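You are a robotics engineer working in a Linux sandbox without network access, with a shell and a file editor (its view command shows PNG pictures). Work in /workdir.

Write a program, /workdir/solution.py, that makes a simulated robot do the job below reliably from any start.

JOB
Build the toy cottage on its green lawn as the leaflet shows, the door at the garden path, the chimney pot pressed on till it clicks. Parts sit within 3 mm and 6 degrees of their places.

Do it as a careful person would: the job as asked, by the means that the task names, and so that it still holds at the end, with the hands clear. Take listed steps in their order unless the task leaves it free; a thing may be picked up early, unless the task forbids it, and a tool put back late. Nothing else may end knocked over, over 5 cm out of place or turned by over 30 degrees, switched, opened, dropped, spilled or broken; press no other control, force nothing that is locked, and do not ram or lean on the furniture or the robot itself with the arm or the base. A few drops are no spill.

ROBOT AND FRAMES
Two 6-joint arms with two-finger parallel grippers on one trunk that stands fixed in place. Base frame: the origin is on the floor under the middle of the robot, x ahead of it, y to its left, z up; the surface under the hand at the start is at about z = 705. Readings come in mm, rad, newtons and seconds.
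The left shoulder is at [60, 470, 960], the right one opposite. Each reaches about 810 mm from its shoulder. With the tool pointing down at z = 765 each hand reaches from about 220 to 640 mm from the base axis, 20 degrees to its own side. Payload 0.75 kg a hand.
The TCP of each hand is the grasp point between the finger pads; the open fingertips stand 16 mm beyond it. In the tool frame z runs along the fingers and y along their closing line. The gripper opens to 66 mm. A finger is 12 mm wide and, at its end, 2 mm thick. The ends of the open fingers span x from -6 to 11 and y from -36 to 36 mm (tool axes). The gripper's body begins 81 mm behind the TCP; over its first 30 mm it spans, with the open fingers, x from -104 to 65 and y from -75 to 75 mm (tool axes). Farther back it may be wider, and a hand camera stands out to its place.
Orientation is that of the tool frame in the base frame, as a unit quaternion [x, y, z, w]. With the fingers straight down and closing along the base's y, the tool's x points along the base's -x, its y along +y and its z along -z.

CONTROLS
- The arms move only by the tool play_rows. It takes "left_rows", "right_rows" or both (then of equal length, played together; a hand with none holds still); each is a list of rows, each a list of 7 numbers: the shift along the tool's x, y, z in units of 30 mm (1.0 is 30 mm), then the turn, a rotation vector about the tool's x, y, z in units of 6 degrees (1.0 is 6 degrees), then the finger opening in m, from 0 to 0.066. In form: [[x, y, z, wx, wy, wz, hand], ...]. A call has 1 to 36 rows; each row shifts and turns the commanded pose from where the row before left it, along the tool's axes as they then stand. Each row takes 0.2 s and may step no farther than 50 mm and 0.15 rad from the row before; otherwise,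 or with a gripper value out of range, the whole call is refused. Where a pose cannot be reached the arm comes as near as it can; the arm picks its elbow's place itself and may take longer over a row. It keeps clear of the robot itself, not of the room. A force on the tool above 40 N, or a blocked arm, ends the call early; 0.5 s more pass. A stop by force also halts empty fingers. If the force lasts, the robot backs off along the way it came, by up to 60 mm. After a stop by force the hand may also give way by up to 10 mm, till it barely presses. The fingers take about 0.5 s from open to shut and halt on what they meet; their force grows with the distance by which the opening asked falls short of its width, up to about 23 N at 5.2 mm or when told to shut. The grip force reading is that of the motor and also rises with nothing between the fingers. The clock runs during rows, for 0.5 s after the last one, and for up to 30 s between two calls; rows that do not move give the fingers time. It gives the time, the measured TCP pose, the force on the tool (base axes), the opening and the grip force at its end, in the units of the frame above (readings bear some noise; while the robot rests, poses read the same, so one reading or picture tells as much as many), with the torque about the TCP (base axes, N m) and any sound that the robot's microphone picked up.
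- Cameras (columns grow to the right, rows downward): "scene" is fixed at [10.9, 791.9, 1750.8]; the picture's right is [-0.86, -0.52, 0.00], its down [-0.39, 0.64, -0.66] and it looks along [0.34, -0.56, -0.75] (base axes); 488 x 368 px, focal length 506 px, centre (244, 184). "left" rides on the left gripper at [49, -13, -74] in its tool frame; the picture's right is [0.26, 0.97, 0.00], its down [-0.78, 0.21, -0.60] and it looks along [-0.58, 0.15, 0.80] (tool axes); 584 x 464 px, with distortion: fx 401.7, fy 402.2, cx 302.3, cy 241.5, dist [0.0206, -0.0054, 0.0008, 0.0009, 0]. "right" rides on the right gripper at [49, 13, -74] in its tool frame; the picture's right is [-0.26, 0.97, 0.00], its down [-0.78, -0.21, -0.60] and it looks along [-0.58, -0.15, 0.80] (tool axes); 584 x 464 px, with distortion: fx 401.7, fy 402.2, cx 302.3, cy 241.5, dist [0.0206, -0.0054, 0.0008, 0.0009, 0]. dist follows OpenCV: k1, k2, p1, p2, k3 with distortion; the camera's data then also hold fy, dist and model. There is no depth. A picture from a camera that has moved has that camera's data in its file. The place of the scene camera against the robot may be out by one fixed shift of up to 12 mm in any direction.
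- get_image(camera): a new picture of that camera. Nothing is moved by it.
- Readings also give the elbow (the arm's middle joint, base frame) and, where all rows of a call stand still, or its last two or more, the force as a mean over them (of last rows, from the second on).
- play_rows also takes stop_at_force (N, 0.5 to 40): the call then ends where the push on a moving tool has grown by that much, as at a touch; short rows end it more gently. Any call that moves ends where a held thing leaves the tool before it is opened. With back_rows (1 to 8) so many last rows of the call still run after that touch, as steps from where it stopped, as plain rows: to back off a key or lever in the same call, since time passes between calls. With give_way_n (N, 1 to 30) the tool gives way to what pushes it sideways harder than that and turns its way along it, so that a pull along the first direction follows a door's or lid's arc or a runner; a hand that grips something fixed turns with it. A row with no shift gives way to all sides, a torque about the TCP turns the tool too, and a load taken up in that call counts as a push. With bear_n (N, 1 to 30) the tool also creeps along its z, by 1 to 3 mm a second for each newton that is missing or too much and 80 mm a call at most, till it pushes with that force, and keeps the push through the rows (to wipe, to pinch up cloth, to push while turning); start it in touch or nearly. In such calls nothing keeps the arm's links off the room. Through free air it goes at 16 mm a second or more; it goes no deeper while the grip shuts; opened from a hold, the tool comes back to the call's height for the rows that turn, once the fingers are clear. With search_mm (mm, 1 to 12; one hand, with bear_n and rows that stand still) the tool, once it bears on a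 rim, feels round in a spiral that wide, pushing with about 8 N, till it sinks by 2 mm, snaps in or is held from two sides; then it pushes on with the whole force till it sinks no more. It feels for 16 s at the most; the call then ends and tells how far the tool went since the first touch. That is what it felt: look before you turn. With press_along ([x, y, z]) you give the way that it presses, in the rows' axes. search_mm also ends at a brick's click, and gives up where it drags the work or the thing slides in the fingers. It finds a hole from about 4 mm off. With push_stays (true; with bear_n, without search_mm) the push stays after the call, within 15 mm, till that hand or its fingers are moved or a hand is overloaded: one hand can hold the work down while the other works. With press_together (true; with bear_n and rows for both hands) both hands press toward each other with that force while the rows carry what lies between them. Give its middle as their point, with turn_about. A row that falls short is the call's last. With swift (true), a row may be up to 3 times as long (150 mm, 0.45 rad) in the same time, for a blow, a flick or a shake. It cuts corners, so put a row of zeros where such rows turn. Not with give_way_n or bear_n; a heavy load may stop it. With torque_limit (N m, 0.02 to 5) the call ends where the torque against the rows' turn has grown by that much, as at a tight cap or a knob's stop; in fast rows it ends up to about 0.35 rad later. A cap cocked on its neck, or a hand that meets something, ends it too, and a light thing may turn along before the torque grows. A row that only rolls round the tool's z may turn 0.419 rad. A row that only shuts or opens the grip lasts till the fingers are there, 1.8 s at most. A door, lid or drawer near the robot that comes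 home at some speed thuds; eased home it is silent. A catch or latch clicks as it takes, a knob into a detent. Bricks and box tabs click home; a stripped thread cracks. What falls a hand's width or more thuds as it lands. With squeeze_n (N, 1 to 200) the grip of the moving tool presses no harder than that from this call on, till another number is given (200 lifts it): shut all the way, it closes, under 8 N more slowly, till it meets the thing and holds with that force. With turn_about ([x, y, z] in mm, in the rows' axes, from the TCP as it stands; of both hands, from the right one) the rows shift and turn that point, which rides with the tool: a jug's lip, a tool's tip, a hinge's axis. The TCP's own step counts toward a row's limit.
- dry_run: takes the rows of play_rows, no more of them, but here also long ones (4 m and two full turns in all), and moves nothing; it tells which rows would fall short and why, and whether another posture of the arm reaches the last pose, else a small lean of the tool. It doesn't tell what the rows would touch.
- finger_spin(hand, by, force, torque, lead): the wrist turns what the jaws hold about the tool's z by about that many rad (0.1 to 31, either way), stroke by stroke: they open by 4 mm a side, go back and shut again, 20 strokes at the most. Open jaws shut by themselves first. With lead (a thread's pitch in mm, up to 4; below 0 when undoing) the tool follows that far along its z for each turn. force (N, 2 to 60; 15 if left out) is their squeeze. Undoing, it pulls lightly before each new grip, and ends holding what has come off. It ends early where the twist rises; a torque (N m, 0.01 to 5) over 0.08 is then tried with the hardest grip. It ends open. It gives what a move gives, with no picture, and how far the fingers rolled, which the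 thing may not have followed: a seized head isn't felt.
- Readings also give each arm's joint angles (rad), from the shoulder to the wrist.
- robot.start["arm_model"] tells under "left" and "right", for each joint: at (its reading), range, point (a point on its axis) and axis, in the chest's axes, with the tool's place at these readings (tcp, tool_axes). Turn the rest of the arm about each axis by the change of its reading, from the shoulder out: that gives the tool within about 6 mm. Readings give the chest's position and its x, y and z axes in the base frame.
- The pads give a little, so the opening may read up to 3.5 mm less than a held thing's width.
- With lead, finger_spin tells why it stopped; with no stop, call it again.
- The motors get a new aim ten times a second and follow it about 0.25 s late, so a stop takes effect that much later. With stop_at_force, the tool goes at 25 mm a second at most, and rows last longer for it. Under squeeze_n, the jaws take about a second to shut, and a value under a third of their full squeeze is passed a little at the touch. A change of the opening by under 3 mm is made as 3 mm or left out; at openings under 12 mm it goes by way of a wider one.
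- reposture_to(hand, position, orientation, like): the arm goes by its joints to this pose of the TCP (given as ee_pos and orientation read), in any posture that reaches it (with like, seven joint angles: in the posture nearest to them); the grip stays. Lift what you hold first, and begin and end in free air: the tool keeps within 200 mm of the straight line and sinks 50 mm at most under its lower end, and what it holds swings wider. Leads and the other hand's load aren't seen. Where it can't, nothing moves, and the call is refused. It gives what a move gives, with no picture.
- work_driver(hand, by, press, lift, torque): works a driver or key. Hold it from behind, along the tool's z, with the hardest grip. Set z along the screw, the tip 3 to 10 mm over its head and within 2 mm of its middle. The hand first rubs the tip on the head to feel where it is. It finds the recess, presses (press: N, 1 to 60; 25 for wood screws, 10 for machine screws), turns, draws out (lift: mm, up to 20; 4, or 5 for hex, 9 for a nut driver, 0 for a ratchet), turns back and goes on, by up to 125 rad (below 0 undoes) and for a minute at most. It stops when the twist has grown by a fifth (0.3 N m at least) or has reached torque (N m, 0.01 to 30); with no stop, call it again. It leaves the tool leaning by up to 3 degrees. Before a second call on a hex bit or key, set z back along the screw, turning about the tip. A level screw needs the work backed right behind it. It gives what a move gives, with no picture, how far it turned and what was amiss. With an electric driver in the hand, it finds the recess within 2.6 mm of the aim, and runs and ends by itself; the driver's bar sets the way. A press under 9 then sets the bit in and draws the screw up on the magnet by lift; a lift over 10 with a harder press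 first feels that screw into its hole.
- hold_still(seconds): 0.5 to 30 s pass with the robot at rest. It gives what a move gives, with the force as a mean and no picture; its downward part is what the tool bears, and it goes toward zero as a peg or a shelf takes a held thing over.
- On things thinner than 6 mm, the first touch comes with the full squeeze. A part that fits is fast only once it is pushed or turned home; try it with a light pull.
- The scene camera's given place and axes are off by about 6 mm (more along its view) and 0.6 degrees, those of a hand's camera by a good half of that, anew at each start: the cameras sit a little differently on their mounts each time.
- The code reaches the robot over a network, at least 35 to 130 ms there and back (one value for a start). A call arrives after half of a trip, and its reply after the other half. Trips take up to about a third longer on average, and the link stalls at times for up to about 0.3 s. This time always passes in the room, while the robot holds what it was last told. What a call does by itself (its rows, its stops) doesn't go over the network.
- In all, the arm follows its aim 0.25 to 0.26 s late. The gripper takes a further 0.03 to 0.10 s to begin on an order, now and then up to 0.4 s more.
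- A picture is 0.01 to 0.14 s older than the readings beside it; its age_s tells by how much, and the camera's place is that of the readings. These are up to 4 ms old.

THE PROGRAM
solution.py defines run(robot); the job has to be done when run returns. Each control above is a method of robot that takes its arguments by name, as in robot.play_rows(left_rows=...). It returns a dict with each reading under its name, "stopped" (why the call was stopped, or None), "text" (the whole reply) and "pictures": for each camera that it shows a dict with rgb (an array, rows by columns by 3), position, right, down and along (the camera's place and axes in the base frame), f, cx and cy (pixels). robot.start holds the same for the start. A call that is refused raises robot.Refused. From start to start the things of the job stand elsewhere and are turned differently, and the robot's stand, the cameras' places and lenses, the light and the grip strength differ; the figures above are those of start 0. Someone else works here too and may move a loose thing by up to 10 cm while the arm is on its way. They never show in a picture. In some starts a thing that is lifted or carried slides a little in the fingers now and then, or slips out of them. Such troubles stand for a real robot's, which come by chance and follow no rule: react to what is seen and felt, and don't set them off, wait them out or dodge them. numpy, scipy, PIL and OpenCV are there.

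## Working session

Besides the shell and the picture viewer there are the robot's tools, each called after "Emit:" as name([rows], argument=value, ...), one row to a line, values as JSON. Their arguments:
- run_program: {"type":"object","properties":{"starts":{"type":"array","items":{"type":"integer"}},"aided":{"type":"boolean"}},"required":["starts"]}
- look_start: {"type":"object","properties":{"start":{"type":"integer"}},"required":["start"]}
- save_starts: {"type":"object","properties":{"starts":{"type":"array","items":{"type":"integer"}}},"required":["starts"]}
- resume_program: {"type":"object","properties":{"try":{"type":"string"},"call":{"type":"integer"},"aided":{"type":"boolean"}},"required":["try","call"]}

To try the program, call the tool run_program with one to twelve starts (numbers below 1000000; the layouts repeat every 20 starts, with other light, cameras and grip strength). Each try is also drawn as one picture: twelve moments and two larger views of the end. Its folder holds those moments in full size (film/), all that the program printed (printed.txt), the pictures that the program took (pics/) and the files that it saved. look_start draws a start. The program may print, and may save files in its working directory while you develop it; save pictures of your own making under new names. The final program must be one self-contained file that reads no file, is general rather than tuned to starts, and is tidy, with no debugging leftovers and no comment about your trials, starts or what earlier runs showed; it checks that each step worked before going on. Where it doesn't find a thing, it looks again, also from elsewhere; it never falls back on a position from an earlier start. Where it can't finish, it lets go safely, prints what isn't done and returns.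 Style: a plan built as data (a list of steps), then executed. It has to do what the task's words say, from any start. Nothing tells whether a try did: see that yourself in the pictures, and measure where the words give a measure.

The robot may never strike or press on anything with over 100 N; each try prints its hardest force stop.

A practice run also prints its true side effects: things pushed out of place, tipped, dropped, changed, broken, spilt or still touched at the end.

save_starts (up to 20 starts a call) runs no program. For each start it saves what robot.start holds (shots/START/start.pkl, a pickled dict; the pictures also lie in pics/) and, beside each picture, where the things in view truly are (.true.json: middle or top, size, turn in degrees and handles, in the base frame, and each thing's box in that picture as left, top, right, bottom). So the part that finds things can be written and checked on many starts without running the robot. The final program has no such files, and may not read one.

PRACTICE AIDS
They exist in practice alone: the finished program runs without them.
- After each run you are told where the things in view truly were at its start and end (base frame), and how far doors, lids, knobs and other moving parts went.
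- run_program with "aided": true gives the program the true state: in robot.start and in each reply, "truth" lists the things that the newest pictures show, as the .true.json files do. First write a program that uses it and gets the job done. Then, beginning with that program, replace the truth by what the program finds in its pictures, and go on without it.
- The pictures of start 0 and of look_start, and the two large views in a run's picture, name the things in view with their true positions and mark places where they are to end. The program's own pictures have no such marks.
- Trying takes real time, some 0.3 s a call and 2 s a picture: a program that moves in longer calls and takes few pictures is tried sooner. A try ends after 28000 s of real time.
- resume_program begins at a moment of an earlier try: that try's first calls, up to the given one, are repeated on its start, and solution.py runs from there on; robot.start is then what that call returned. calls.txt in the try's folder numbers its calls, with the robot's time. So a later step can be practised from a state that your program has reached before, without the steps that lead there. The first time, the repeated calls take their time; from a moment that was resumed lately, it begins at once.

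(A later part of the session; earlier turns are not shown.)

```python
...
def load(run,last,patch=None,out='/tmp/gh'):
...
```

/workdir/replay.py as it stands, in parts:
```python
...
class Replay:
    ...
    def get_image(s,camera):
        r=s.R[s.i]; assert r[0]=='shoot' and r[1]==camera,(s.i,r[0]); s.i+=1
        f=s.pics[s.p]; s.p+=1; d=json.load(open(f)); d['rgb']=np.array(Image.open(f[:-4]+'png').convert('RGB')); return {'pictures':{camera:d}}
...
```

```bash
cd /workdir && cat src/e_arm.py src/f_rig.py
```

```text
# ---------------------------------------------------------------- the arms

class Chain:
    """The joints of one arm: waist, shoulder, elbow, forearm roll, wrist pitch and wrist roll."""

    JOINTS = [0, 1, 3, 4, 5, 6]
    THICKNESS = 42.0

    def __init__(self, model, chest):
        self.signs = np.where([1, 0, 0, 1, 0, 1], -np.sign(model["axis"][0][2]), 1)
        points, angles = np.array(model["point"])[self.JOINTS], self.own(model["at"])
        self.limits = np.array(model["range"])[self.JOINTS]
        self.shoulder = points[1] + chest
        upper = about_z(angles[0]) @ (points[2] - points[1])
        self.bend = np.arctan2(upper[0], upper[2]) - angles[1]
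        self.upper, self.fore, self.hand = np.linalg.norm([upper, points[4] - points[2], model["tcp"] - points[4]],
                                                          axis=1)

    def own(self, readings):
        """The six joint angles, counted the same way on both arms."""
        return np.array(readings)[self.JOINTS] * self.signs

    def links(self, angles):
        """The tool's pose, and a point on the axis of each joint and that axis."""
        waist = about_z(-angles[0])
        fore = waist @ about_y(angles[1] + angles[2])
        hand = fore @ about_z(-angles[3]) @ about_y(angles[4])
        elbow = self.shoulder + self.upper * (waist @ about_y(angles[1] + self.bend))[:, 2]
        wrist = elbow + self.fore * fore[:, 2]
        return (pose(wrist + self.hand * hand[:, 2], hand @ about_z(-angles[5])),
                np.array([self.shoulder, self.shoulder, elbow, wrist, wrist, wrist]),
                np.array([-UP, waist[:, 1], waist[:, 1], -fore[:, 2], hand[:, 1], -hand[:, 2]]))

    def tool(self, angles):
        return self.links(angles)[0]

    def beads(self, angles):
        """Points along the upper arm and the forearm."""
        _, points, _ = self.links(angles)
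        return np.vstack([np.linspace(points[1], points[2], 4)[2:], np.linspace(points[2], points[3], 7)[1:]])

    def rates(self, angles, frame):
        """The twist of the hand, in this frame, for a turn of each joint."""
        _, points, axes = self.links(angles)
        return adjoint(inverse(frame)) @ np.hstack([np.cross(points, axes), axes]).T

    def stretch(self, tool):
        """By how much the arm could be longer than it has to be for this pose of the tool."""
        return self.upper + self.fore - np.linalg.norm(tool[:3, 3] - self.hand * tool[:3, 2] - self.shoulder)

    def postures(self, tool):
        """The joint angles for a pose of the tool, with the wrist bent one way and the other."""
        wrist = tool[:3, 3] - self.hand * tool[:3, 2] - self.shoulder
        span = min(np.linalg.norm(wrist), self.upper + self.fore - 1e-6)
        slope, waist = np.arctan2(np.hypot(*wrist[:2]), wrist[2]), -np.arctan2(wrist[1], wrist[0])
        upper, fore = (np.arccos(np.clip((span ** 2 + a ** 2 - b ** 2) / (2 * span * a), -1, 1))
                       for a, b in ((self.upper, self.fore), (self.fore, self.upper)))
        shoulder = slope - upper - self.bend
        rest = (about_z(-waist) @ about_y(slope + fore)).T @ tool[:3, :3]
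        return np.array([(waist, shoulder, slope + fore - shoulder, -np.arctan2(way * rest[1, 2], way * rest[0, 2]),
                          way * np.arccos(np.clip(rest[2, 2], -1, 1)), -np.arctan2(way * rest[2, 1], -way * rest[2, 0]))
                         for way in (1, -1)])

    def nearest(self, tool, angles):
        postures = angles + (self.postures(tool) - angles + np.pi) % (2 * np.pi) - np.pi
        return postures[np.abs(postures - angles).sum(1).argmin()]

    def slack(self, angles):
        """The least distance of a joint from its limits."""
        return min((angles - self.limits[:, 0]).min(), (self.limits[:, 1] - angles).min())

    def awkwardness(self, angles):
        """Grows near a straight elbow, a straight wrist and the joints' limits, and with a twisted forearm."""
        straight = max(0.0, 1 - self.stretch(self.tool(angles)) / 40)
        return (3 * straight ** 2 + 2 * max(0.0, 1 - abs(angles[4]) / 0.6) ** 2
                + 2 * max(0.0, 1 - self.slack(angles) / 0.35) ** 2 + 0.25 * angles[3] ** 2 + 0.3 * (angles[4] < 0))

    def loads(self, angles):
        """About how hard the arm's weight turns each joint, as a share of the most."""
        tool, points, axes = self.links(angles)
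        weights = np.array([points[2], points[3], tool[:3, 3] - 110 * tool[:3, 2] - 8 * tool[:3, 0]])
        borne = np.array([[1, 1, 1], [1, 1, 1], [0, 1, 1], [0, 0, 1], [0, 0, 1], [0, 0, 1]])
        levers = (np.cross(weights - points[:, None], -UP) * axes[:, None]).sum(2)
        return (levers * borne).sum(1) / (1, 1500, 700, 90, 90, 90)


class Arm(Body):
    """One arm, as the pose of its tool. Its state is the error of its joint readings.

    That error has a fixed part, a part that grows with the load, and a part that wanders as the joints move.
    """

    FIXED = np.array([15, 20, 20, 45, 25, 25]) * 1e-3
    LOADED = np.array([0, 12, 12, 12, 12, 0]) * 1e-3
    WANDERING = np.array([2.5, 2.5, 2.5, 4, 4, 4]) * 1e-3
    WANDERING_SPAN = 0.4
    LAG = np.array([[2, -3, 0, 3, 1, 3], [-2, -5, -5, -3, -4, -3]]) * 1e-3
    LAG_LOADED = np.array([[0, -2, 0, -3, -3, 0], [0, -48, -6, -3, -3, 0]]) * 1e-3
    COMPLIANCE = np.array([4.5, 3.5, 2.5, 6, 4, 6]) * 1e-6

    def __init__(self, world, side, start):
        super().__init__(world, side, None, np.zeros(18), np.r_[self.FIXED, self.LOADED, self.WANDERING], palm_shape())
        self.chain = Chain(start["arm_model"][side], np.array(start["chest position"]))
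        self.angles = self.chain.own(start[f"{side}_joint angles"])
        self.opening, self.force = 0.0, np.zeros(3)
        self.tints = []
        self.picture = self.develop(start["pictures"][side])
        self.mounts = [inverse(self.reported(start)) @ self.picture.given]
        self.camera = Body(world, "camera", self, self.mounts[0], np.r_[2.5, 2.5, 3.5, np.full(3, 0.4 * DEG)])
        self.fingers = [Body(world, "finger", self, np.eye(4), spreads(0.1, 0.1, 0.05, 0.05), finger_shape(way))
                        for way in (1, -1)]
        self.read(start)
        self.aim, self.asked = self.angles, 66.0
        self.learnt, self.drift = np.zeros((2, 6)), np.zeros(6)
        self.held = None

    def develop(self, data):
        """Makes a picture ready. The first few ones tell the camera's colour cast and brightness."""
        picture = Picture(data)
        tint = picture.wood_tint() if len(self.tints) < 5 else None
        if tint is not None:
            self.tints.append(tint)
        if self.tints:
            picture.tint = np.median(self.tints, 0)
        return picture

    def reported(self, reply):
        return pose(reply[f"{self.name}_ee_pos"], Rotation.from_quat(reply[f"{self.name}_orientation"]).as_matrix())

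    def read(self, reply):
        angles = self.chain.own(reply[f"{self.name}_joint angles"])
        tool = self.chain.tool(angles)
        weights = 1 / np.repeat([0.12, 1.1e-3], 3)
        rates = self.chain.rates(angles, tool) * weights[:, None]
        miss = to_twist(inverse(tool) @ self.reported(reply)) * weights
        self.take_in(angles + np.linalg.solve(rates.T @ rates + np.eye(6) / 0.6e-3 ** 2, rates.T @ miss))
        opening = reply[f"{self.name}_opening"]
        for way, finger in zip((1, -1), self.fingers):
            finger.local = shift(y=way * (opening - self.opening) / 2) @ finger.local
        self.opening, self.force = opening, np.array(reply[f"{self.name}_ft_force"])

    def expose(self, data):
        """Takes in a new picture, whose camera place tells where the joints have crept since the last reading."""
        self.picture = self.develop(data)
        self.mounts.append(inverse(self.chain.tool(self.angles)) @ self.picture.given)
        first = self.mounts[0]
        mount = first @ from_twist(np.median([to_twist(inverse(first) @ mount) for mount in self.mounts[-15:]], 0))
        self.take_in(self.chain.nearest(self.picture.given @ inverse(mount), self.angles))

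    def take_in(self, angles):
        """Takes in a new reading of the joints."""
        kept = np.exp(-np.linalg.norm(angles - self.angles) / self.WANDERING_SPAN)
        slot = slice(self.slot.start + 12, self.slot.stop)
        self.world.covariance[slot] *= kept
        self.world.covariance[:, slot] *= kept
        self.world.covariance[slot, slot] += np.diag((1 - kept ** 2) * self.WANDERING ** 2)
        self.local = self.local * np.repeat([1, 1, kept], 6)
        self.angles, self.load = angles, self.chain.loads(angles)

    def pieces(self, *openings):
        """The shapes of the hand at these openings, each with its pose on the tool and the room that it wants."""
        return [(self.shape, np.eye(4), 4.0)] + [(finger.shape, shift(y=way * opening / 2), 0.0) for opening in openings
                                                 for way, finger in zip((1, -1), self.fingers)]

    def true_angles(self):
        return self.angles + self.local[:6] + self.local[6:12] * self.load + self.local[12:]

    def error_at(self, angles):
        """What the true angles will exceed the readings by, in about this posture."""
        kept = np.exp(-np.linalg.norm(angles - self.true_angles()) / self.WANDERING_SPAN)
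        return self.local[:6] + self.local[6:12] * self.chain.loads(angles) + kept * self.local[12:]

    @contextmanager
    def imagined(self, posture):
        """Has the arm stand in this posture, in thought."""
        angles = self.angles
        self.angles = angles + posture - self.true_angles()
        try:
            yield
        finally:
            self.angles = angles

    def postures(self, tool, care=1.0):
        """The postures that give this pose of the tool and leave the joints room, each with its awkwardness."""
        if self.chain.stretch(tool) < 8 * care:
            return []
        return [(posture, self.chain.awkwardness(posture)) for posture in self.chain.postures(tool)
                if self.chain.slack(posture) > 0.1 * care and abs(posture[4]) > 0.25 * care]

    def lags(self, angles):
        """How far the command has to lie beyond a joint to move it forward, and to move it back."""
        return self.LAG + self.LAG_LOADED * self.chain.loads(angles) + self.learnt + self.drift

    def learn(self, before):
        """Corrects the lags by how far the joints stayed behind their command on their way from these angles."""
        forward, back = surplus = np.clip(self.aim - self.angles - self.lags(self.angles), -0.01, 0.01)
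        went_forward = (self.angles - before > 1.5e-3) | (forward > 0)
        went_back = ((self.angles - before < -1.5e-3) | (back < 0)) & ~went_forward
        surplus = surplus * (went_forward, went_back)
        self.learnt += 0.1 * surplus
        self.drift += 0.35 * surplus.sum(0)

    def placed(self):
        return self.chain.tool(self.true_angles())

    def response(self):
        twists = self.chain.rates(self.true_angles(), np.eye(4))
        result = np.zeros((6, len(self.world.covariance)))
        result[:, self.slot] = np.hstack([twists, twists * self.load, twists])
        return result

    def correct(self, error):
        self.local = self.local + error


# ---------------------------------------------------------------- room to move

class Space:
    """The room that one arm has while everything else stands still."""

    ENOUGH, APART = 30.0, 22.0

    def __init__(self, rig, arm, without=(), openings=()):
        self.rig, self.arm, self.other = rig, arm, rig.other(arm)
        self.moving = arm.pieces(*(openings or [arm.opening]))
        if arm.held and arm.held not in without:
            self.moving.append((arm.held.shape, arm.held.local, 0.0))
        self.still = [(body.shape, inverse(body.placed()), 0.0) for body in rig.world.bodies
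                      if body.shape and body.root() not in rig.arms and body not in without]
        self.without, self.theirs, self.their_links = without, [], np.zeros((0, 3))
        if self.other not in without:
            self.mind(self.other.true_angles())

    def mind(self, angles):
        """Keeps clear of the other arm in this posture, too."""
        back = self.other.placed() @ inverse(self.other.chain.tool(angles))
        self.theirs += [(body.shape, inverse(body.placed()) @ back, self.APART) for body in self.rig.world.bodies
                        if body.shape and body.root() is self.other and body not in self.without]
        self.their_links = np.vstack([self.their_links, self.other.chain.beads(angles)])

    def clearance(self, angles):
        """The least distance, beyond what is wanted in any case, from the arm in this posture to anything."""
        tool, links = self.arm.chain.tool(angles), self.arm.chain.beads(angles)
        least = min(self.ENOUGH, self.rig.bounds(links[2:]).min() - Chain.THICKNESS)
        for shape, back, spare in self.still + self.theirs:
            least = min(least, shape.distances(apply(back, links)).min() - Chain.THICKNESS - spare)
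        if len(self.their_links):
            apart = np.linalg.norm(links[:, None] - self.their_links, axis=2).min()
            least = min(least, apart - 2 * Chain.THICKNESS - self.APART)
        for shape, local, own_spare in self.moving:
            placed = tool @ local
            least = min(least, self.rig.bounds(apply(placed, shape.points)).min() - 4.5 * own_spare)
            if len(self.their_links):
                apart = shape.distances(apply(inverse(placed), self.their_links)).min()
                least = min(least, apart - Chain.THICKNESS - self.APART)
            for other, back, spare in self.still + self.theirs:
                if least > -1:
                    spare += own_spare
                    least = other.distance(shape, back @ placed, least + spare) - spare
        return least

    def passable(self, first, last, margins):
        """Whether the joints can go evenly from one posture to the other, with the margins at its ends."""
        count = int(np.abs(last - first) @ (650, 650, 500, 300, 300, 120) / 30) + 2
        shares = np.arange(1, count) / count
        for share in shares[np.argsort(np.abs(shares - 0.5) % 0.25)]:
            needed = min(18.0, margins[0] + 6 * share * count - 6, margins[1] + 6 * (1 - share) * count - 6)
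            if self.clearance(first + share * (last - first)) < needed:
                return False
        return True

    def route(self, first, last):
        """Postures by which the arm gets from the first to the last one."""
        chain = self.arm.chain
        ends = [(posture, self.clearance(posture)) for posture in (first, last)]
        if self.passable(first, last, (ends[0][1], ends[1][1])):
            return [last]
        trees = [[(posture, margin, [posture])] for posture, margin in ends]
        for attempt in range(300):
            near, far = trees[attempt % 2], trees[1 - attempt % 2]
            start, margin, path = near[self.rig.world.random.integers(len(near))]
            tool = chain.tool(start)
            if attempt < 6:
                tool[:3, 3] += (40 + 25 * attempt) * (UP - 0.2 * unit(tool[:3, 3] - chain.shoulder))
                between = chain.nearest(tool, start)
            else:
                between = start + self.rig.world.random.random() * (far[0][0] - start) * self.rig.world.random.random(6)
                between += self.rig.world.random.normal((0, -0.15, -0.05, 0, 0, 0), (0.15, 0.2, 0.2, 0.3, 0.3, 0.3))
            if chain.slack(between) < 0.05 or chain.stretch(chain.tool(between)) < 30 or self.clearance(between) < 18 \
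                    or not self.passable(start, between, (margin, 18)):
                continue
            near.append((between, 18, path + [between]))
            for end, end_margin, rest in far[:1] + far[1:][-3:]:
                if self.passable(between, end, (18, end_margin)):
                    whole = path + [between] + rest[::-1]
                    return (whole[::-1] if attempt % 2 else whole)[1:]
        raise NoWay(f"the {self.arm.name} arm finds no free way")


# ---------------------------------------------------------------- moving and looking

class Rig:
    """The robot: moves its arms against their friction, and keeps the world up to date."""

    def __init__(self, robot):
        self.robot, self.world = robot, World()
        self.left, self.right = self.arms = [Arm(self.world, side, robot.start) for side in ("left", "right")]
        self.back = 520.0
        self.heard = ""

    def other(self, arm):
        return self.right if arm is self.left else self.left

    def bounds(self, points):
        """How far points keep from the table, the robot's trunk and whatever stands behind the kit."""
        x, _, z = points.T
        behind = np.maximum(0.92 * (self.back - x) + 0.38 * (z - TABLE), z - TABLE - 290)
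        return np.minimum.reduce([z - TABLE, behind, np.maximum(x - 125, z - 1010)])

    def call(self, arm, control, **arguments):
        """Uses a control that moves this arm."""
        try:
            reply = getattr(self.robot, control)(**arguments)
        except self.robot.Refused as refusal:
            raise NoWay(f"the {arm.name} arm was refused a move: {refusal}") from None
        for each in self.arms:
            each.read(reply)
        self.heard += str(reply.get("heard") or "")
        if reply["stopped"]:
            arm.aim = None
            raise Trouble(f"the {arm.name} arm was stopped: {reply['stopped']}")

    def play(self, arm, aims, still, **options):
        """Sends the arm's command through these joint angles."""
        tools = [arm.chain.tool(aim) for aim in [arm.aim, *aims]]
        rows = []
        for first, last in zip(tools, tools[1:]):
            far, angle = gap(first, last)
            count = int(max(far / 45, angle / 0.14)) + 1
            stages = [blend(first, last, k / count) for k in range(count + 1)]
            rows += [to_twist(inverse(a) @ b) / np.repeat([30, 6 * DEG], 3) for a, b in zip(stages, stages[1:])]
        rows = [[*map(float, row), arm.asked / 1000] for row in rows + [np.zeros(6)] * still]
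        arm.aim = aims[-1] if aims else arm.aim
        for first in range(0, len(rows), 36):
            self.call(arm, "play_rows", **{f"{arm.name}_rows": rows[first:first + 36]}, **options)

    def grip(self, arm, opening, newtons=200):
        arm.asked = float(opening)
        self.play(arm, [], 3, squeeze_n=newtons)

    def steer(self, arm, goals):
        """Leads the joints through these readings, making up for the lag that friction gives them."""
        start = last = arm.angles
        lag, aims = arm.aim - arm.angles, []
        arm.drift *= np.exp(-np.abs(goals[-1] - start).max() / 0.05)
        for goal in goals:
            moving = np.abs(goal - last) > 3e-4
            needed = np.where(moving, np.where(goal > last, *arm.lags(goal)), lag)
            if np.abs(needed - lag).max() > 0.012:
                aims.append(last + needed)
            lag, last = needed, np.where(moving, goal, last)
            aims.append(last + lag)
        self.play(arm, aims, 1)
        arm.learn(start)

    def bear(self, arm, aim, force):
        """Has the tool push with about this force more than it does with that command."""
        levers = arm.chain.rates(arm.true_angles(), pose(arm.placed()[:3, 3]))[:3]
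        self.play(arm, [aim + force @ levers * arm.COMPLIANCE], 2)

    def go(self, arm, postures, opening=None):
        """Travels to the first posture, once the other hand, if it is empty, is out of the way of them all."""
        other, opening = self.other(arm), arm.asked if opening is None else opening
        if opening < arm.asked:
            self.grip(arm, opening)
        with_it, without_it = Space(self, arm), Space(self, arm, [other])
        if not other.held and any(with_it.clearance(posture) < min(without_it.clearance(posture), 10) - 0.1
                                  for posture in postures):
            self.park(other)
        try:
            self.travel(arm, postures[0])
        except NoWay:
            if other.held:
                raise
            self.park(other)
            self.travel(arm, postures[0])
        if opening > arm.asked:
            self.grip(arm, opening)

    def park(self, arm):
        side = np.sign(arm.chain.shoulder[1])
        posture, _ = min(arm.postures(shift(340, 400 * side, 1010) @ DOWNWARD), key=lambda option: option[1])
        if np.abs(posture - arm.true_angles()).max() > 0.15:
            self.travel(arm, posture)

    def travel(self, arm, posture):
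        """Takes the arm to a posture through free air."""
        for stage in Space(self, arm).route(arm.true_angles(), posture):
            self.swing(arm, stage)

    def swing(self, arm, posture, splits=2):
        """Moves the joints evenly to a posture. If the robot refuses that, it goes in halves, and at last by rows."""
        arm.drift[:] = 0
        reading = posture - arm.error_at(posture)
        try:
            self.command(arm, reading + np.where(reading > arm.angles, *arm.lags(reading)))
        except NoWay:
            if splits:
                for stage in ((arm.true_angles() + posture) / 2, posture):
                    self.swing(arm, stage, splits - 1)
            else:
                note('by rows', arm.angles, reading)
                count = int(np.abs(reading - arm.angles).max() / 0.05) + 2
                self.steer(arm, list(np.linspace(arm.angles, reading, count)[1:]))
                note('by rows, missed', arm.angles - reading)
                if np.abs(arm.angles - reading).max() > 0.1:
                    arm.aim = None
                    raise NoWay(f"the {arm.name} arm can't get there") from None

    def command(self, arm, aim):
        """Sets the arm's command to these joint angles, whatever it was."""
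        tool, like = arm.chain.tool(aim), np.zeros(7)
        like[Chain.JOINTS] = aim * arm.chain.signs
        self.call(arm, "reposture_to", hand=arm.name, position=tool[:3, 3].tolist(), like=like.tolist(),
                  orientation=Rotation.from_matrix(tool[:3, :3]).as_quat().tolist())
        arm.aim = aim

    def relax(self, arm):
        """Takes all push out of the command of an arm that was stopped or is caught."""
        arm.drift[:], arm.aim = 0, arm.angles
        with suppress(NoWay):
            self.command(arm, arm.angles + arm.lags(arm.angles).mean(0))

    def glide(self, arm, target, about=np.eye(4), step=8.0):
        """Moves a frame on the tool straight to the target."""
        posture = arm.true_angles()
        start = arm.chain.tool(posture) @ about
        far, angle = gap(start, target)
        count = int(max(far, 150 * angle) / step) + 1
        goals = []
        for k in range(1, count + 1):
            posture = arm.chain.nearest(blend(start, target, k / count) @ inverse(about), posture)
            goals.append(posture - arm.error_at(posture))
        self.steer(arm, goals)

    def nudge(self, arm, target, about, loose):
        """One small move toward the target. The wrist, which moves by jerks, is used only where it is needed."""
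        frame = arm.placed() @ about
        rates = arm.chain.rates(arm.true_angles(), frame) / loose[:, None]
        miss = to_twist(inverse(frame) @ target) / loose
        used = np.ones(6, bool)
        for _ in range(3):
            change = np.zeros(6)
            change[used] = np.linalg.solve(rates[:, used].T @ rates[:, used] + np.eye(used.sum()) / 0.04 ** 2,
                                           rates[:, used].T @ miss)
            used &= np.abs(change) > np.array([0.4, 0.6, 0.9, 4, 3.5, 5]) * 1e-3
        self.steer(arm, [arm.angles + change * used])

    def hone(self, arm, target, about, loose, tries=6):
        """Nudges till a frame on the tool is at the target, within these bounds along its own axes."""
        for _ in range(tries):
            if (np.abs(to_twist(inverse(arm.placed() @ about) @ target)) < loose).all():
                break
            self.nudge(arm, target, about, loose)

    def creep(self, arm, first, last, about, loose):
        """Leads a frame on the tool from one pose to another in short moves, each of which corrects the one before."""
        far, angle = gap(first, last)
        count = int(max(far, 100 * angle) / 2.3) + 1
        for k in range(1, count + 1):
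            self.nudge(arm, blend(first, last, k / count), about, loose)

    def shoot(self, arm):
        arm.expose(self.robot.get_image(camera=arm.name)["pictures"][arm.name])
        return arm.picture

    def vantage(self, space, bodies, focus, known, distances):
        """The free posture from which the camera adds most to what is known of the bodies at the focus, or None."""
        arm, options, loose = space.arm, [], spreads(0.4, 1.2, 0.5, 0.6)
        to_tool = spin(x=-0.06) @ inverse(arm.camera.local)
        for azimuth, tilt, roll, distance in itertools.product(range(0, 360, 24), (15, 32, 46, 57, 67),
                                                               range(0, 360, 36), distances):
            axes = about_z(azimuth * DEG) @ about_y(np.pi - tilt * DEG) @ about_z(roll * DEG)
            tool = pose(focus[:3, 3] - distance * axes[:, 2], axes) @ to_tool
            options += [(cost + 0.15 * np.abs(posture - arm.angles).sum(), (azimuth, tilt, distance), posture)
                        for posture, cost in arm.postures(tool)]
        best, tried = (np.inf, None), set()
        for cost, place, posture in sorted(options, key=lambda option: option[0]):
            if cost > best[0] or len(tried) > 60:
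                break
            if place not in tried and space.clearance(posture) >= 19:
                tried.add(place)
                with arm.imagined(posture):
                    information = known + self.world.insight(arm.picture, arm.camera, bodies, focus)
                left = np.linalg.inv(information * np.outer(loose, loose) + np.eye(6) / 25)
                best = min(best, (cost + 1.5 * np.log(1 + 3 * np.einsum("kii", left).sum()), posture),
                           key=lambda option: option[0])
        return best[1]
```

View /workdir/v/m1.png

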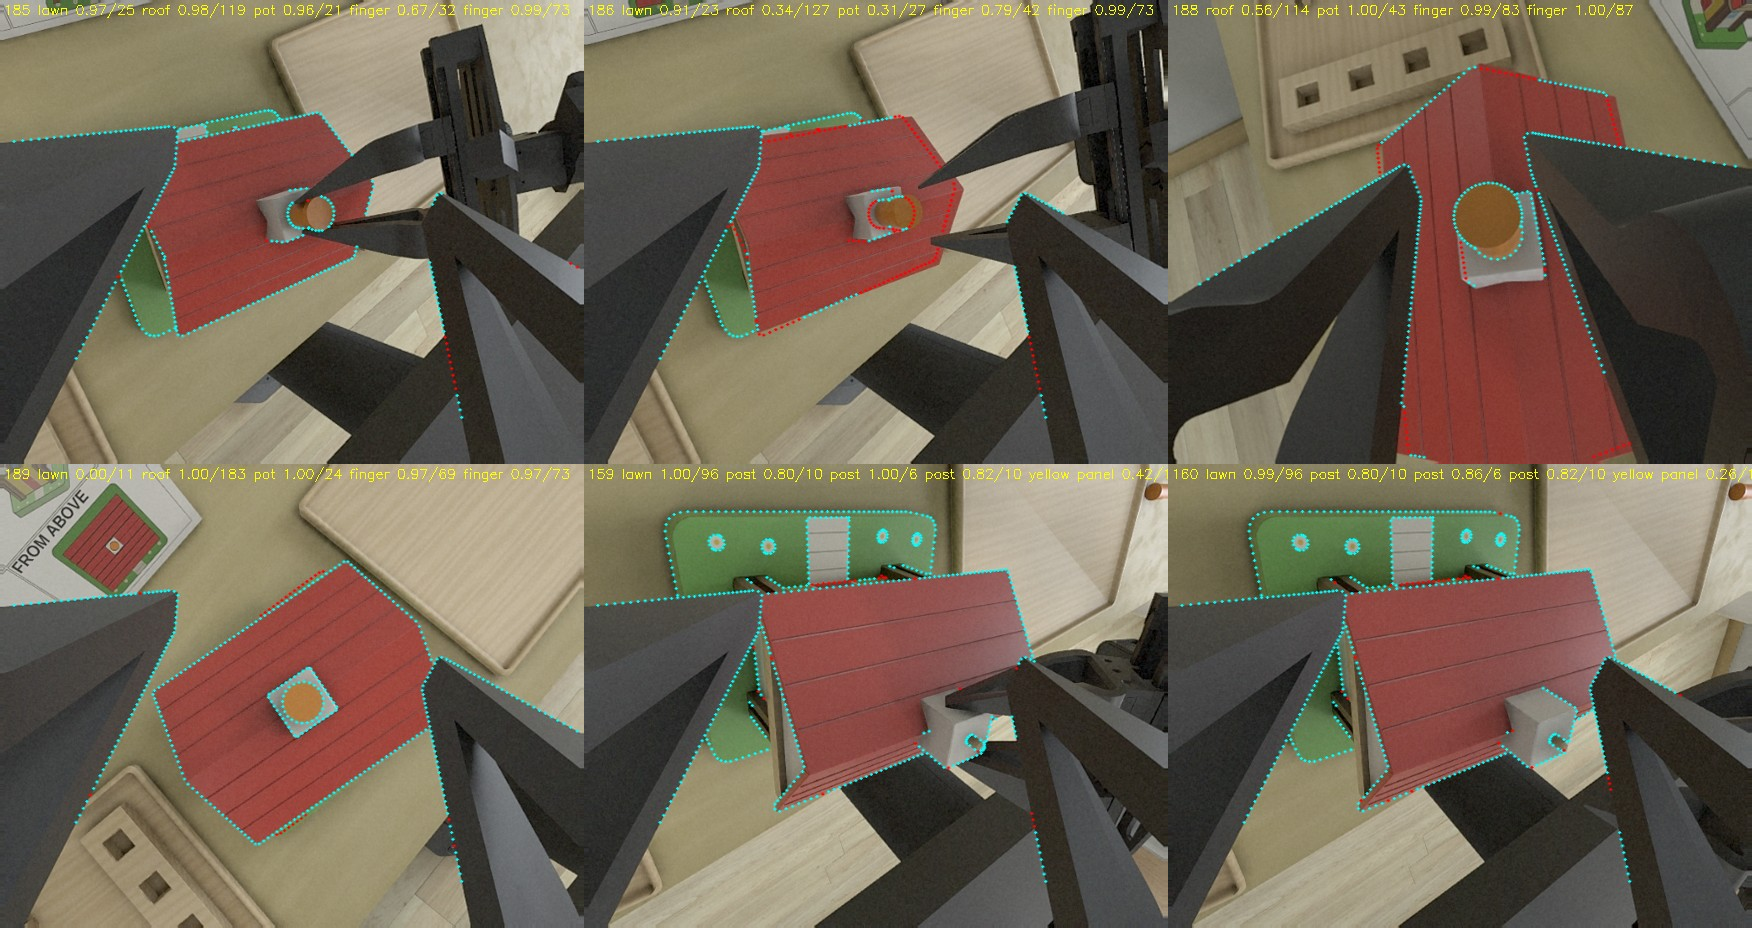

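```bash
cd /workdir && cat probe.py; cat src/g_parts.py; sed -n 1,74p src/d_shapes.py; python3 - <<'E'
import pickle,numpy as np
R=pickle.load(open('runs/060_start7007/raw.pkl','rb'))
np.set_printoptions(precision=3,suppress=True,linewidth=200)
for i in range(485,495):
    c,k,rep,_=R[i-1]
    print(i,np.array(k['right_rows']).sum(0),rep['right_joint angles'],rep['right_orientation'],rep['right_moment'])
E
```

```text
import numpy as np
def run(robot):
    s=robot.start
    for a in ('left','right'):
        print(a,[s[a+'_'+k] for k in ('ee_pos','orientation','ft_force','moment','opening','gripper_force','joint angles')])
    for c in ('left','right'):
        r=robot.get_image(camera=c)
    for t in r.get('truth',[]):
        if 'post' in t['name'] or 'pan' in t['name'] or 'lawn' in t['name']: print({k:v for k,v in t.items() if k not in ('box','handles')})


# ---------------------------------------------------------------- the things of the job

Grasp = namedtuple("Grasp", "tool cost")
NOWHERE = shift(z=-1000)


def grasp(point, way, tilt, depth, cost=0.0, edge=0):
    """The tool on a part: turned and leaning by these degrees, the fingertips that far beyond the point.

    With an edge, -1 or 1, that edge of the fingertips is aimed at the point, rather than their middle.
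    """
    tool = shift(*point) @ spin(z=way * DEG) @ DOWNWARD @ spin(y=tilt * DEG) @ shift(4.7 * edge - 4.2, 0, depth - 16)
    return Grasp(tool, cost + (tilt / 40) ** 2 * (1.0 if tilt > 0 else 1.3))


def lying(placed):
    return abs(placed[2, 2]) < 0.5


class Thing(Body):
    """Something to be found: by its colour, in one of the ways that it can rest on the table or a tray."""

    def __init__(self, world, name, shape, colour, rests, unsure=3.0):
        """A rest is a pose over the table and how often it repeats in a turn; its height is unsure by so much."""
        super().__init__(world, name, None, NOWHERE, np.zeros(6), shape)
        self.colour, self.rests, self.unsure = colour, rests, unsure

    def middle(self):
        return apply(self.placed(), self.shape.middle)

    def known(self):
        return self.middle()[2] > TABLE / 2

    def family(self):
        """The thing and all that rides on it."""
        return [self] + [member for body in self.world.bodies if body.parent is self for member in body.family()]

    def figure(self):
        """The shape that the thing shows, with all that rides on it."""
        back = inverse(self.placed())
        return Shape([Solid(apply(back @ member.placed(), solid.points), solid.colour)
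                      for member in self.family() for solid in member.shape.solids if solid.weight])

    def end_for_end(self, placed):
        """This pose, turned half round about the upright through the thing's middle."""
        middle = pose(apply(placed, self.shape.middle))
        return middle @ spin(z=np.pi) @ inverse(middle) @ placed

    def look_alikes(self, placed):
        """The poses in which the thing would look much as in this one: end for end, if it is small and lies."""
        return [self.end_for_end(placed)] if self.shape.radius < 30 and lying(placed) else []

    def upright(self):
        """A frame on the thing, at its middle, with the axes of the base."""
        return inverse(self.placed()) @ pose(self.middle())


class Part(Thing):
    """A piece of the cottage, with the ways to hold it and the turns that leave it the same."""

    def __init__(self, world, name, shape, colour, rests, width, grasps, handover, turns, entry, hover):
        """The fingers span the width; to hand the part over costs so much. It is carried to the hover height
        over its seat; lowered from there, it first meets something at the entry height."""
        super().__init__(world, name, shape, colour, [(shift(z=TRAY_FLOOR / 2) @ rest, n) for rest, n in rests])
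        self.width, self.grasps, self.handover, self.entry, self.hover = width, grasps, handover, entry, hover
        self.twins = [spin(z=2 * np.pi * k / turns) for k in range(turns)]
        self.origin = self.home = None

    def fills(self, opening):
        """Whether fingers that have shut to this opening hold the part by its width."""
        return -3.5 < opening - self.width < 2.5


def make_post(world):
    grasps = [grasp((0, 0, height), 0, tilt, 8, cost) for height, cost in ((85, 0.0), (90, 0.4), (55, 0.5), (42, 0.8))
              for tilt in range(-56, 81, 8)]
    rests = [(np.eye(4), 4), (shift(z=10) @ spin(y=90 * DEG), 2)]
    return Part(world, "post", post_shape(), "brown", rests, 20.0, grasps, 1.2, 4, SOCKET_DEPTH, POST_HEIGHT + 12)


def make_panel(world, length, colour):
    grasps = [grasp((along, 0, 67), 0, tilt, 7, abs(along) / 40) for tilt in range(-56, 65, 8)
              for along in (-24, -16, -8, 0, 8, 16, 24)]
    rests = [(np.eye(4), 2), (shift(z=2.5) @ spin(x=90 * DEG), 1)]
    return Part(world, f"{colour} panel", panel_shape(length, colour), colour, rests, 5.0, grasps, 0.8, 2,
                POST_HEIGHT - SOCKET_DEPTH, POST_HEIGHT + 9)


def make_roof(world):
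    grasps = [grasp((0, 0, height), way, tilt, 6, cost) for way, height, cost in ((0, 62, 0.0), (90, 66, 0.4))
              for tilt in range(-56, 57, 8)]
    return Part(world, "roof", roof_shape(), "red", [(np.eye(4), 2)], 27.7, grasps, 4.0, 2, 8.0, 35.0)


def make_pot(world):
    grasps = [Grasp(grasp((0, 0, 12), 0, tilt, 5).tool, 0.3 * (tilt < 0)) for tilt in range(-90, 91, 10)]
    rests = [(np.eye(4), 24), (shift(z=8.9) @ spin(y=87 * DEG), 1), (shift(z=24) @ spin(y=np.pi), 24)]
    return Part(world, "pot", pot_shape(), "orange", rests, 17.8, grasps, 4.0, 24, 8.7, 35.0)


# ---------------------------------------------------------------- the parts and the hands

SOCKET_DEPTH, POST_HEIGHT, PANEL_HEIGHT, CHIMNEY_HEIGHT, TRAY_FLOOR = 16.0, 99.0, 75.0, 73.3, 6.0
SOCKET = np.array([55.0, 40.0])
POST_SLOTS = [shift(95, y, TRAY_FLOOR) for y in (-78, -26, 26, 78)]
PANEL_SLOTS = [shift(-45, y, TRAY_FLOOR) for y in (-81, -27, 27, 81)]


def tray_shape(holders=()):
    rims = [box((-150, 150), (way * 122, way * 130), (0, 14)) for way in (1, -1)]
    rims += [box((way * 142, way * 150), (-130, 130), (0, 14)) for way in (1, -1)]
    floor = box((-150, 150), (-130, 130), (0, TRAY_FLOOR))
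    return Shape([Solid(points, "wood", 0) for points in (floor, *rims, *holders)])


def rack_shape():
    return tray_shape([box((72, 118), (-106, 106), (TRAY_FLOOR, 22))]
                      + [apply(slot, box((-25, 25), (-9, 9), (0, 13))) for slot in PANEL_SLOTS])


def lawn_shape():
    paint = (0, 0.05)
    daisies = ((72.6, -71.6), (42, -68.1), (-44.1, -71.6), (-76.8, -68.3))
    return Shape([Solid(rounded(95, 85, 12, (-22, 0)), "green", 0.5),
                  Solid(box((-42, 42), (-34, 34), paint), "wood"),
                  Solid(box((-15.5, 15.5), (-84.3, -34), paint), "white")]
                 + [Solid(disc(4.3, paint, x, y, 12), "white") for x, y in daisies])


def post_shape():
    half, groove, core, bevel = 10.0, 3.0, 5.0, 1.8
    bar = np.vstack([box((groove, half), (groove, half), (bevel, POST_HEIGHT - bevel)),
                     box((groove + bevel, half - bevel), (groove + bevel, half - bevel), (0, POST_HEIGHT))])
    return Shape([Solid(box((-core, core), (-core, core), (0, POST_HEIGHT)), "brown")]
                 + [Solid(bar * (x, y, 1), "brown") for x, y in CORNERS])


def panel_shape(length, colour):
    return Shape([Solid(box((-length / 2, length / 2), (-2.5, 2.5), (0, PANEL_HEIGHT)), colour)])


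def roof_shape():
    ends, wide, ridge, eave, thick = (-82.0, 82.0), 64.9, 57.3, 9.6, 4.5
    inward = thick * unit(np.array([0, eave - ridge, -wide]))
    slope = np.vstack([box(ends, (0,), (ridge, ridge - thick)), box(ends, (wide,), (eave,)),
                       box(ends, (wide,), (eave,)) + inward])
    gables = np.vstack([box((-70, 70), (0,), (ridge - thick,)), box((-70, 70), (-58.5, 58.5), (8,))])
    board = box((-78.5, 78.5), (-60.5, 60.5), (0, 8))
    chimney = box((-13.85, 13.85), (-13.85, 13.85), (30, CHIMNEY_HEIGHT))
    peg = np.vstack([disc(2.75, (CHIMNEY_HEIGHT, 80.5), sides=12), disc(1.35, (82,), sides=12)])
    return Shape([Solid(slope, "red"), Solid(slope * (1, -1, 1), "red"), Solid(gables, "white", 0),
                  Solid(board, "wood", 0), Solid(chimney, "white"), Solid(peg, "wood", 0.5)])


def pot_shape():
    body = np.vstack([disc(8.4, (0,)), disc(8.9, (0.5, 20))])
    rim = np.vstack([disc(9.5, (20, 24)), disc(10, (20.5, 23.5))])
    return Shape([Solid(body, "orange"), Solid(rim, "orange")])


def finger_shape(side):
    root = box((-17.0, 18.8), (4.6, 21.9), (-30,))
    blade = np.vstack([box((-0.5, 9.5), (0, 1.7), (16.1,)), root])
    heel = np.vstack([root + (0, 0, 0.5), box((-24, 28), (7, 28), (-48, -56)), box((-18, 20), (8, 28), (-80,))])
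    return Shape([Solid(blade * (1, side, 1), "black"), Solid(heel * (1, side, 1), "black", 0)])


def palm_shape():
    block = [(x, y, z) for x, z in ((-90, -92), (-106, -112), (-66, -137), (-50, -112)) for y in (-23, 23)]
    return Shape([Solid(points, "black", 0) for points in (
        box((-16, 24), (-73, 73), (-78, -105)), block, box((-55, 24), (-22, 22), (-105, -140)),
        box((-28, 28), (-28, 28), (-140, -200)), box((24, 66), (-35, 35), (-66, -111)))])
485 [-0.201 -0.023  0.108  0.034 -0.103  0.026  0.   ] [0.904, 0.899, 0.0, 0.934, 0.707, 0.534, 2.232] [0.701, 0.555, 0.354, -0.274] [-0.02, -0.04, 0.15]
486 [-0.13  -0.08   0.11   0.041 -0.067  0.005  0.   ] [0.904, 0.901, 0.0, 0.935, 0.707, 0.534, 2.232] [0.701, 0.555, 0.354, -0.274] [-0.04, -0.06, 0.16]
487 [ 2.323  0.289 -1.38  -0.409  1.206 -0.282  0.   ] [0.904, 0.899, 0.0, 0.923, 0.689, 0.546, 2.243] [0.699, 0.558, 0.353, -0.272] [0.21, -0.11, -0.21]
488 [-0.571  0.103  0.412  0.022 -0.199  0.096  0.   ] [0.904, 0.911, 0.0, 0.913, 0.696, 0.545, 2.241] [0.699, 0.557, 0.354, -0.275] [-0.24, 0.15, 0.19]
489 [ 0.882  0.061 -0.586 -0.117  0.384 -0.136  0.   ] [0.904, 0.911, 0.0, 0.911, 0.695, 0.538, 2.239] [0.698, 0.556, 0.358, -0.273] [0.02, 0.02, -0.05]
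490 [-0.168 -0.056  0.023  0.066 -0.12   0.033  0.   ] [0.904, 0.909, 0.0, 0.915, 0.702, 0.543, 2.238] [0.7, 0.556, 0.354, -0.275] [-0.18, 0.1, 0.12]
491 [ 0.171  0.043 -0.061 -0.046  0.081 -0.081  0.   ] [0.904, 0.908, 0.0, 0.916, 0.691, 0.543, 2.241] [0.699, 0.558, 0.355, -0.272] [0.11, 0.0, -0.14]
492 [ 0.034  0.004 -0.016 -0.005  0.017 -0.006  0.   ] [0.904, 0.908, 0.0, 0.916, 0.688, 0.545, 2.241] [0.699, 0.559, 0.355, -0.27] [0.2, -0.1, -0.23]
493 [0.    0.    0.    0.    0.    0.    0.083] [0.904, 0.906, 0.0, 0.915, 0.688, 0.545, 2.239] [0.698, 0.559, 0.356, -0.271] [0.05, -0.06, -0.15]
494 [ 1.082 -0.028 -0.834  0.068 -0.046 -0.016  0.195] [0.902, 0.855, 0.0, 0.866, 0.6, 0.627, 2.342] [0.697, 0.56, 0.356, -0.271] [0.23, -0.17, -0.17]
```

```bash
cd /workdir && head -5 runs/060_start7007/calls.txt; sed -n 490,497p runs/060_start7007/calls.txt | cut -c1-200; python3 - <<'E'
import pickle,numpy as np
R=pickle.load(open('runs/060_start7007/raw.pkl','rb'))
a=R[492][1]; b=R[493][1]
open('probe.py','w').write('''import numpy as np
A=%r
B=%r
def show(robot,tag):
    r=robot.get_image(camera='left'); robot.get_image(camera='right')
    print(tag,[(t['name'][-5:],t.get('middle'),t.get('turn',t.get('turn_deg'))) for t in r.get('truth',[]) if 'roof' in t['name'] or 'pot' in t['name']])
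def run(robot):
    show(robot,'start')
    r=robot.play_rows(**A); show(robot,'open %%s'%%r['right_ee_pos'])
    for row in B['right_rows']:
        r=robot.play_rows(right_rows=[row]); show(robot,'up %%s'%%r['right_ee_pos'])
'''%(a,b))
E
cp probe.py solution.py; cat solution.py | cut -c1-300
```

```text
1 2.1 s reposture_to
2 2.2 s get_image
3 4.4 s reposture_to
4 4.5 s get_image
5 7.5 s reposture_to
490 509.4 s play_rows
491 510.4 s play_rows
492 511.4 s play_rows
493 512.8 s play_rows
494 514.8 s play_rows
495 514.9 s get_image
496 515.1 s get_image
497 517.7 s reposture_to
import numpy as np
A={'right_rows': [[0.0, 0.0, 0.0, 0.0, 0.0, 0.0, 0.027800000000000002], [0.0, 0.0, 0.0, 0.0, 0.0, 0.0, 0.027800000000000002], [0.0, 0.0, 0.0, 0.0, 0.0, 0.0, 0.027800000000000002]], 'squeeze_n': 200}
B={'right_rows': [[0.07860808698058387, -0.0024630496914141986, -0.08977256709725338, 0.007202027478397546, -0.06018553565821363, 0.016306041529229705, 0.027800000000000002], [0.20036644434162554, -0.0039744914379885666, -0.14905107273662566, 0.011420577386807075, 0.002816921642901304, -0.0056044978
def show(robot,tag):
    r=robot.get_image(camera='left'); robot.get_image(camera='right')
    print(tag,[(t['name'][-5:],t.get('middle'),t.get('turn',t.get('turn_deg'))) for t in r.get('truth',[]) if 'roof' in t['name'] or 'pot' in t['name']])
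def run(robot):
    show(robot,'start')
    r=robot.play_rows(**A); show(robot,'open %s'%r['right_ee_pos'])
    for row in B['right_rows']:
        r=robot.play_rows(right_rows=[row]); show(robot,'up %s'%r['right_ee_pos'])
```

Emit:
resume_program(try="060_start7007", call=492, aided=true)

```text
start 7007: the program ran to its end; ended at 520 s after 26 calls; force stops 0; side effects: none; picture: runs/061_start7007/film.png
truly, at the start (base frame, mm): cottage lawn middle [441.0, 143.0, 716.0], turned 77.0 degrees; grooved corner post middle [341.0, 379.0, 760.0], turned -100.0 degrees; grooved corner post middle [392.0, 370.0, 760.0], turned -100.0 degrees; grooved corner post middle [443.0, 360.0, 760.0], turned -100.0 degrees; grooved corner post middle [494.0, 351.0, 760.0], turned -100.0 degrees; cottage blue window panel middle [469.0, 498.0, 748.0], turned -100.0 degrees; cottage short side panel middle [363.0, 517.0, 748.0], turned -100.0 degrees; cottage short side panel middle [522.0, 488.0, 748.0], turned -100.0 degrees; cottage yellow door panel middle [416.0, 507.0, 748.0], turned -100.0 degrees; cottage roof middle [418.0, -139.0, 752.0], turned -63.0 degrees; chimney pot middle [444.0, -340.0, 715.0], turned -23.0 degrees; wooden play tray middle [435.0, 458.0, 716.0], turned -100.0 degrees; wooden play tray middle [435.0, -150.0, 712.0], turned -90.0 degrees; blue stacking ring middle [635.0, -70.0, 714.0], turned -90.0 degrees; left birch drawer middle [431.0, 144.0, 591.0], slid to 0.0 (shut 0.0, open 304.0); top grey drawer middle [424.0, 586.0, 567.0], slid to 0.0 (shut 0.0, open 296.0)
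truly, at the end (base frame, mm): cottage lawn middle [441.0, 143.0, 716.0], turned 77.0 degrees; grooved corner post middle [390.0, 99.0, 760.0], turned -103.0 degrees; grooved corner post middle [414.0, 206.0, 761.0], turned -103.0 degrees; cottage blue window panel middle [402.0, 152.0, 765.0], turned -102.0 degrees; cottage roof middle [445.0, 141.0, 851.0], turned -106.0 degrees; chimney pot middle [445.0, 141.0, 896.0], turned -95.0 degrees; leaflet middle [735.0, 269.0, 838.0], turned -92.0 degrees; left birch drawer middle [431.0, 144.0, 591.0], slid to 0.0 (shut 0.0, open 304.0); blue stacking ring middle [635.0, -70.0, 714.0], turned -90.0 degrees; wooden play tray middle [435.0, -150.0, 712.0], turned -90.0 degrees; green stacking ring middle [715.0, -15.0, 714.0], turned -90.0 degrees; wooden play tray middle [433.0, 459.0, 716.0], turned -101.0 degrees; red cube block middle [680.0, -140.0, 721.0], turned -90.0 degrees; blue cylinder block middle [658.0, -193.0, 724.0], turned -73.0 degrees
truly, parts that move: left birch drawer slides from 0 (shut) to 304 (open) mm: 0 at the start, 0 to 0 on the way, 0 at the end; top grey drawer slides from 0 (shut) to 296 (open) mm: 0 at the start, 0 to 0 on the way, 0 at the end; middle birch drawer slides from 0 (shut) to 304 (open) mm: 0 at the start, 0 to 0 on the way, 0 at the end
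start [(' roof', None, None), ('y pot', None, None)]
open [447.4, 127.6, 904.3] [(' roof', None, None), ('y pot', None, None)]
up [446.6, 127.4, 906.0] [(' roof', None, None), ('y pot', None, None)]
up [445.8, 126.7, 908.0] [(' roof', None, None), ('y pot', None, None)]
up [446.4, 126.4, 921.6] [(' roof', None, None), ('y pot', None, None)]
up [446.6, 126.3, 932.6] [(' roof', None, None), ('y pot', None, None)]
up [446.3, 125.5, 940.8] [(' roof', None, None), ('y pot', None, None)]
up [446.8, 126.0, 947.4] [(' roof', None, None), ('y pot', None, None)]
up [446.4, 125.9, 948.9] [(' roof', None, None), ('y pot', None, None)]
```

```bash
cd /workdir && cat aid.py | head -20; ls runs/061_start7007/pics | head -30; sed -i "s/(t\['name'\]\[-5:\],t.get('middle'),t.get('turn',t.get('turn_deg')))/[v for k,v in t.items() if k not in ('box','handles','name') and 'size' not in k]/" solution.py; cp solution.py probe.py
```

```text
def aid_setup(robot,pot=True):
    job=Scout(Rig(robot)); rig=job.rig; sp=spreads(1,.3,.3,1)
    job.lawn.put(None,true_pose(truth(robot,'lawn')[0],22),sp)
    tr=max(truth(robot,'tray'),key=lambda t:t['centre'][1]); job.rack.put(None,true_pose(tr),sp)
    job.roof.put(None,true_pose(truth(robot,'roof')[0]),sp)
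    rig.back=job.rack.local[0,3]+150
    for t in truth(robot,'pot'):
        job.pot.put(None,pose(t['centre'],about_z(t['yaw']*DEG)@about_y(t['tilt']*DEG))@shift(z=-12),spreads(1,1,2,2))
    return job
540_left.json
540_left.png
541_right.json
541_right.png
543_left.json
543_left.png
544_right.json
544_right.png
546_left.json
546_left.png
547_right.json
547_right.png
549_left.json
549_left.png
550_right.json
550_right.png
552_left.json
552_left.png
553_right.json
553_right.png
555_left.json
555_left.png
556_right.json
556_right.png
558_left.json
558_left.png
559_right.json
559_right.png
562_left.json
562_left.png
```

Emit:
resume_program(try="060_start7007", call=492, aided=true)

```text
start 7007: the program ran to its end; ended at 520 s after 26 calls; force stops 0; side effects: none; picture: runs/062_start7007/film.png
truly, at the start (base frame, mm): cottage lawn middle [441.0, 143.0, 716.0], turned 77.0 degrees; grooved corner post middle [341.0, 379.0, 760.0], turned -100.0 degrees; grooved corner post middle [392.0, 370.0, 760.0], turned -100.0 degrees; grooved corner post middle [443.0, 360.0, 760.0], turned -100.0 degrees; grooved corner post middle [494.0, 351.0, 760.0], turned -100.0 degrees; cottage blue window panel middle [469.0, 498.0, 748.0], turned -100.0 degrees; cottage short side panel middle [363.0, 517.0, 748.0], turned -100.0 degrees; cottage short side panel middle [522.0, 488.0, 748.0], turned -100.0 degrees; cottage yellow door panel middle [416.0, 507.0, 748.0], turned -100.0 degrees; cottage roof middle [418.0, -139.0, 752.0], turned -63.0 degrees; chimney pot middle [444.0, -340.0, 715.0], turned -23.0 degrees; wooden play tray middle [435.0, 458.0, 716.0], turned -100.0 degrees; wooden play tray middle [435.0, -150.0, 712.0],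 turned -90.0 degrees; blue stacking ring middle [635.0, -70.0, 714.0], turned -90.0 degrees; left birch drawer middle [431.0, 144.0, 591.0], slid to 0.0 (shut 0.0, open 304.0); top grey drawer middle [424.0, 586.0, 567.0], slid to 0.0 (shut 0.0, open 296.0)
truly, at the end (base frame, mm): cottage lawn middle [441.0, 143.0, 716.0], turned 77.0 degrees; grooved corner post middle [390.0, 99.0, 760.0], turned -103.0 degrees; grooved corner post middle [414.0, 206.0, 761.0], turned -103.0 degrees; cottage blue window panel middle [402.0, 152.0, 765.0], turned -103.0 degrees; cottage roof middle [445.0, 141.0, 851.0], turned -107.0 degrees; chimney pot middle [445.0, 141.0, 896.0], turned -97.0 degrees; leaflet middle [735.0, 269.0, 838.0], turned -92.0 degrees; left birch drawer middle [431.0, 144.0, 591.0], slid to 0.0 (shut 0.0, open 304.0); blue stacking ring middle [635.0, -70.0, 714.0], turned -90.0 degrees; wooden play tray middle [435.0, -150.0, 712.0], turned -90.0 degrees; green stacking ring middle [715.0, -15.0, 714.0], turned -90.0 degrees; wooden play tray middle [433.0, 459.0, 716.0], turned -101.0 degrees; red cube block middle [680.0, -140.0, 721.0], turned -90.0 degrees; blue cylinder block middle [658.0, -193.0, 724.0], turned -73.0 degrees
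truly, parts that move: left birch drawer slides from 0 (shut) to 304 (open) mm: 0 at the start, 0 to 0 on the way, 0 at the end; top grey drawer slides from 0 (shut) to 296 (open) mm: 0 at the start, 0 to 0 on the way, 0 at the end
start [[[442.0, 143.0, 844.0], -102.0, 1, [802.0, 886.0]], [[441.0, 143.0, 889.0], -91.0, 1, [877.0, 901.0]]]
open [447.4, 127.7, 904.2] [[[445.0, 142.0, 845.0], -103.0, 1, [802.0, 887.0]], [[445.0, 142.0, 890.0], -92.0, 1, [877.0, 902.0]]]
up [446.5, 127.5, 906.0] [[[445.0, 142.0, 846.0], -103.0, 1, [804.0, 888.0]], [[445.0, 142.0, 891.0], -92.0, 1, [879.0, 903.0]]]
up [445.9, 126.7, 908.1] [[[445.0, 142.0, 848.0], -103.0, 1, [805.0, 891.0]], [[445.0, 141.0, 893.0], -92.0, 1, [881.0, 905.0]]]
up [447.2, 126.7, 922.8] [[[445.0, 141.0, 851.0], -107.0, 0, [810.0, 892.0]], [[445.0, 141.0, 896.0], -97.0, 0, [884.0, 908.0]]]
up [447.3, 126.6, 932.3] [[[445.0, 141.0, 851.0], -107.0, 0, [810.0, 892.0]], [[445.0, 141.0, 896.0], -97.0, 0, [884.0, 908.0]]]
up [446.7, 125.7, 940.3] [[[445.0, 141.0, 851.0], -107.0, 0, [810.0, 892.0]], [[445.0, 141.0, 896.0], -97.0, 0, [884.0, 908.0]]]
up [446.7, 125.5, 947.4] [[[445.0, 141.0, 851.0], -107.0, 0, [810.0, 892.0]], [[445.0, 141.0, 896.0], -97.0, 0, [884.0, 908.0]]]
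up [446.8, 125.6, 948.2] [[[445.0, 141.0, 851.0], -107.0, 0, [810.0, 892.0]], [[445.0, 141.0, 896.0], -97.0, 0, [884.0, 908.0]]]
```

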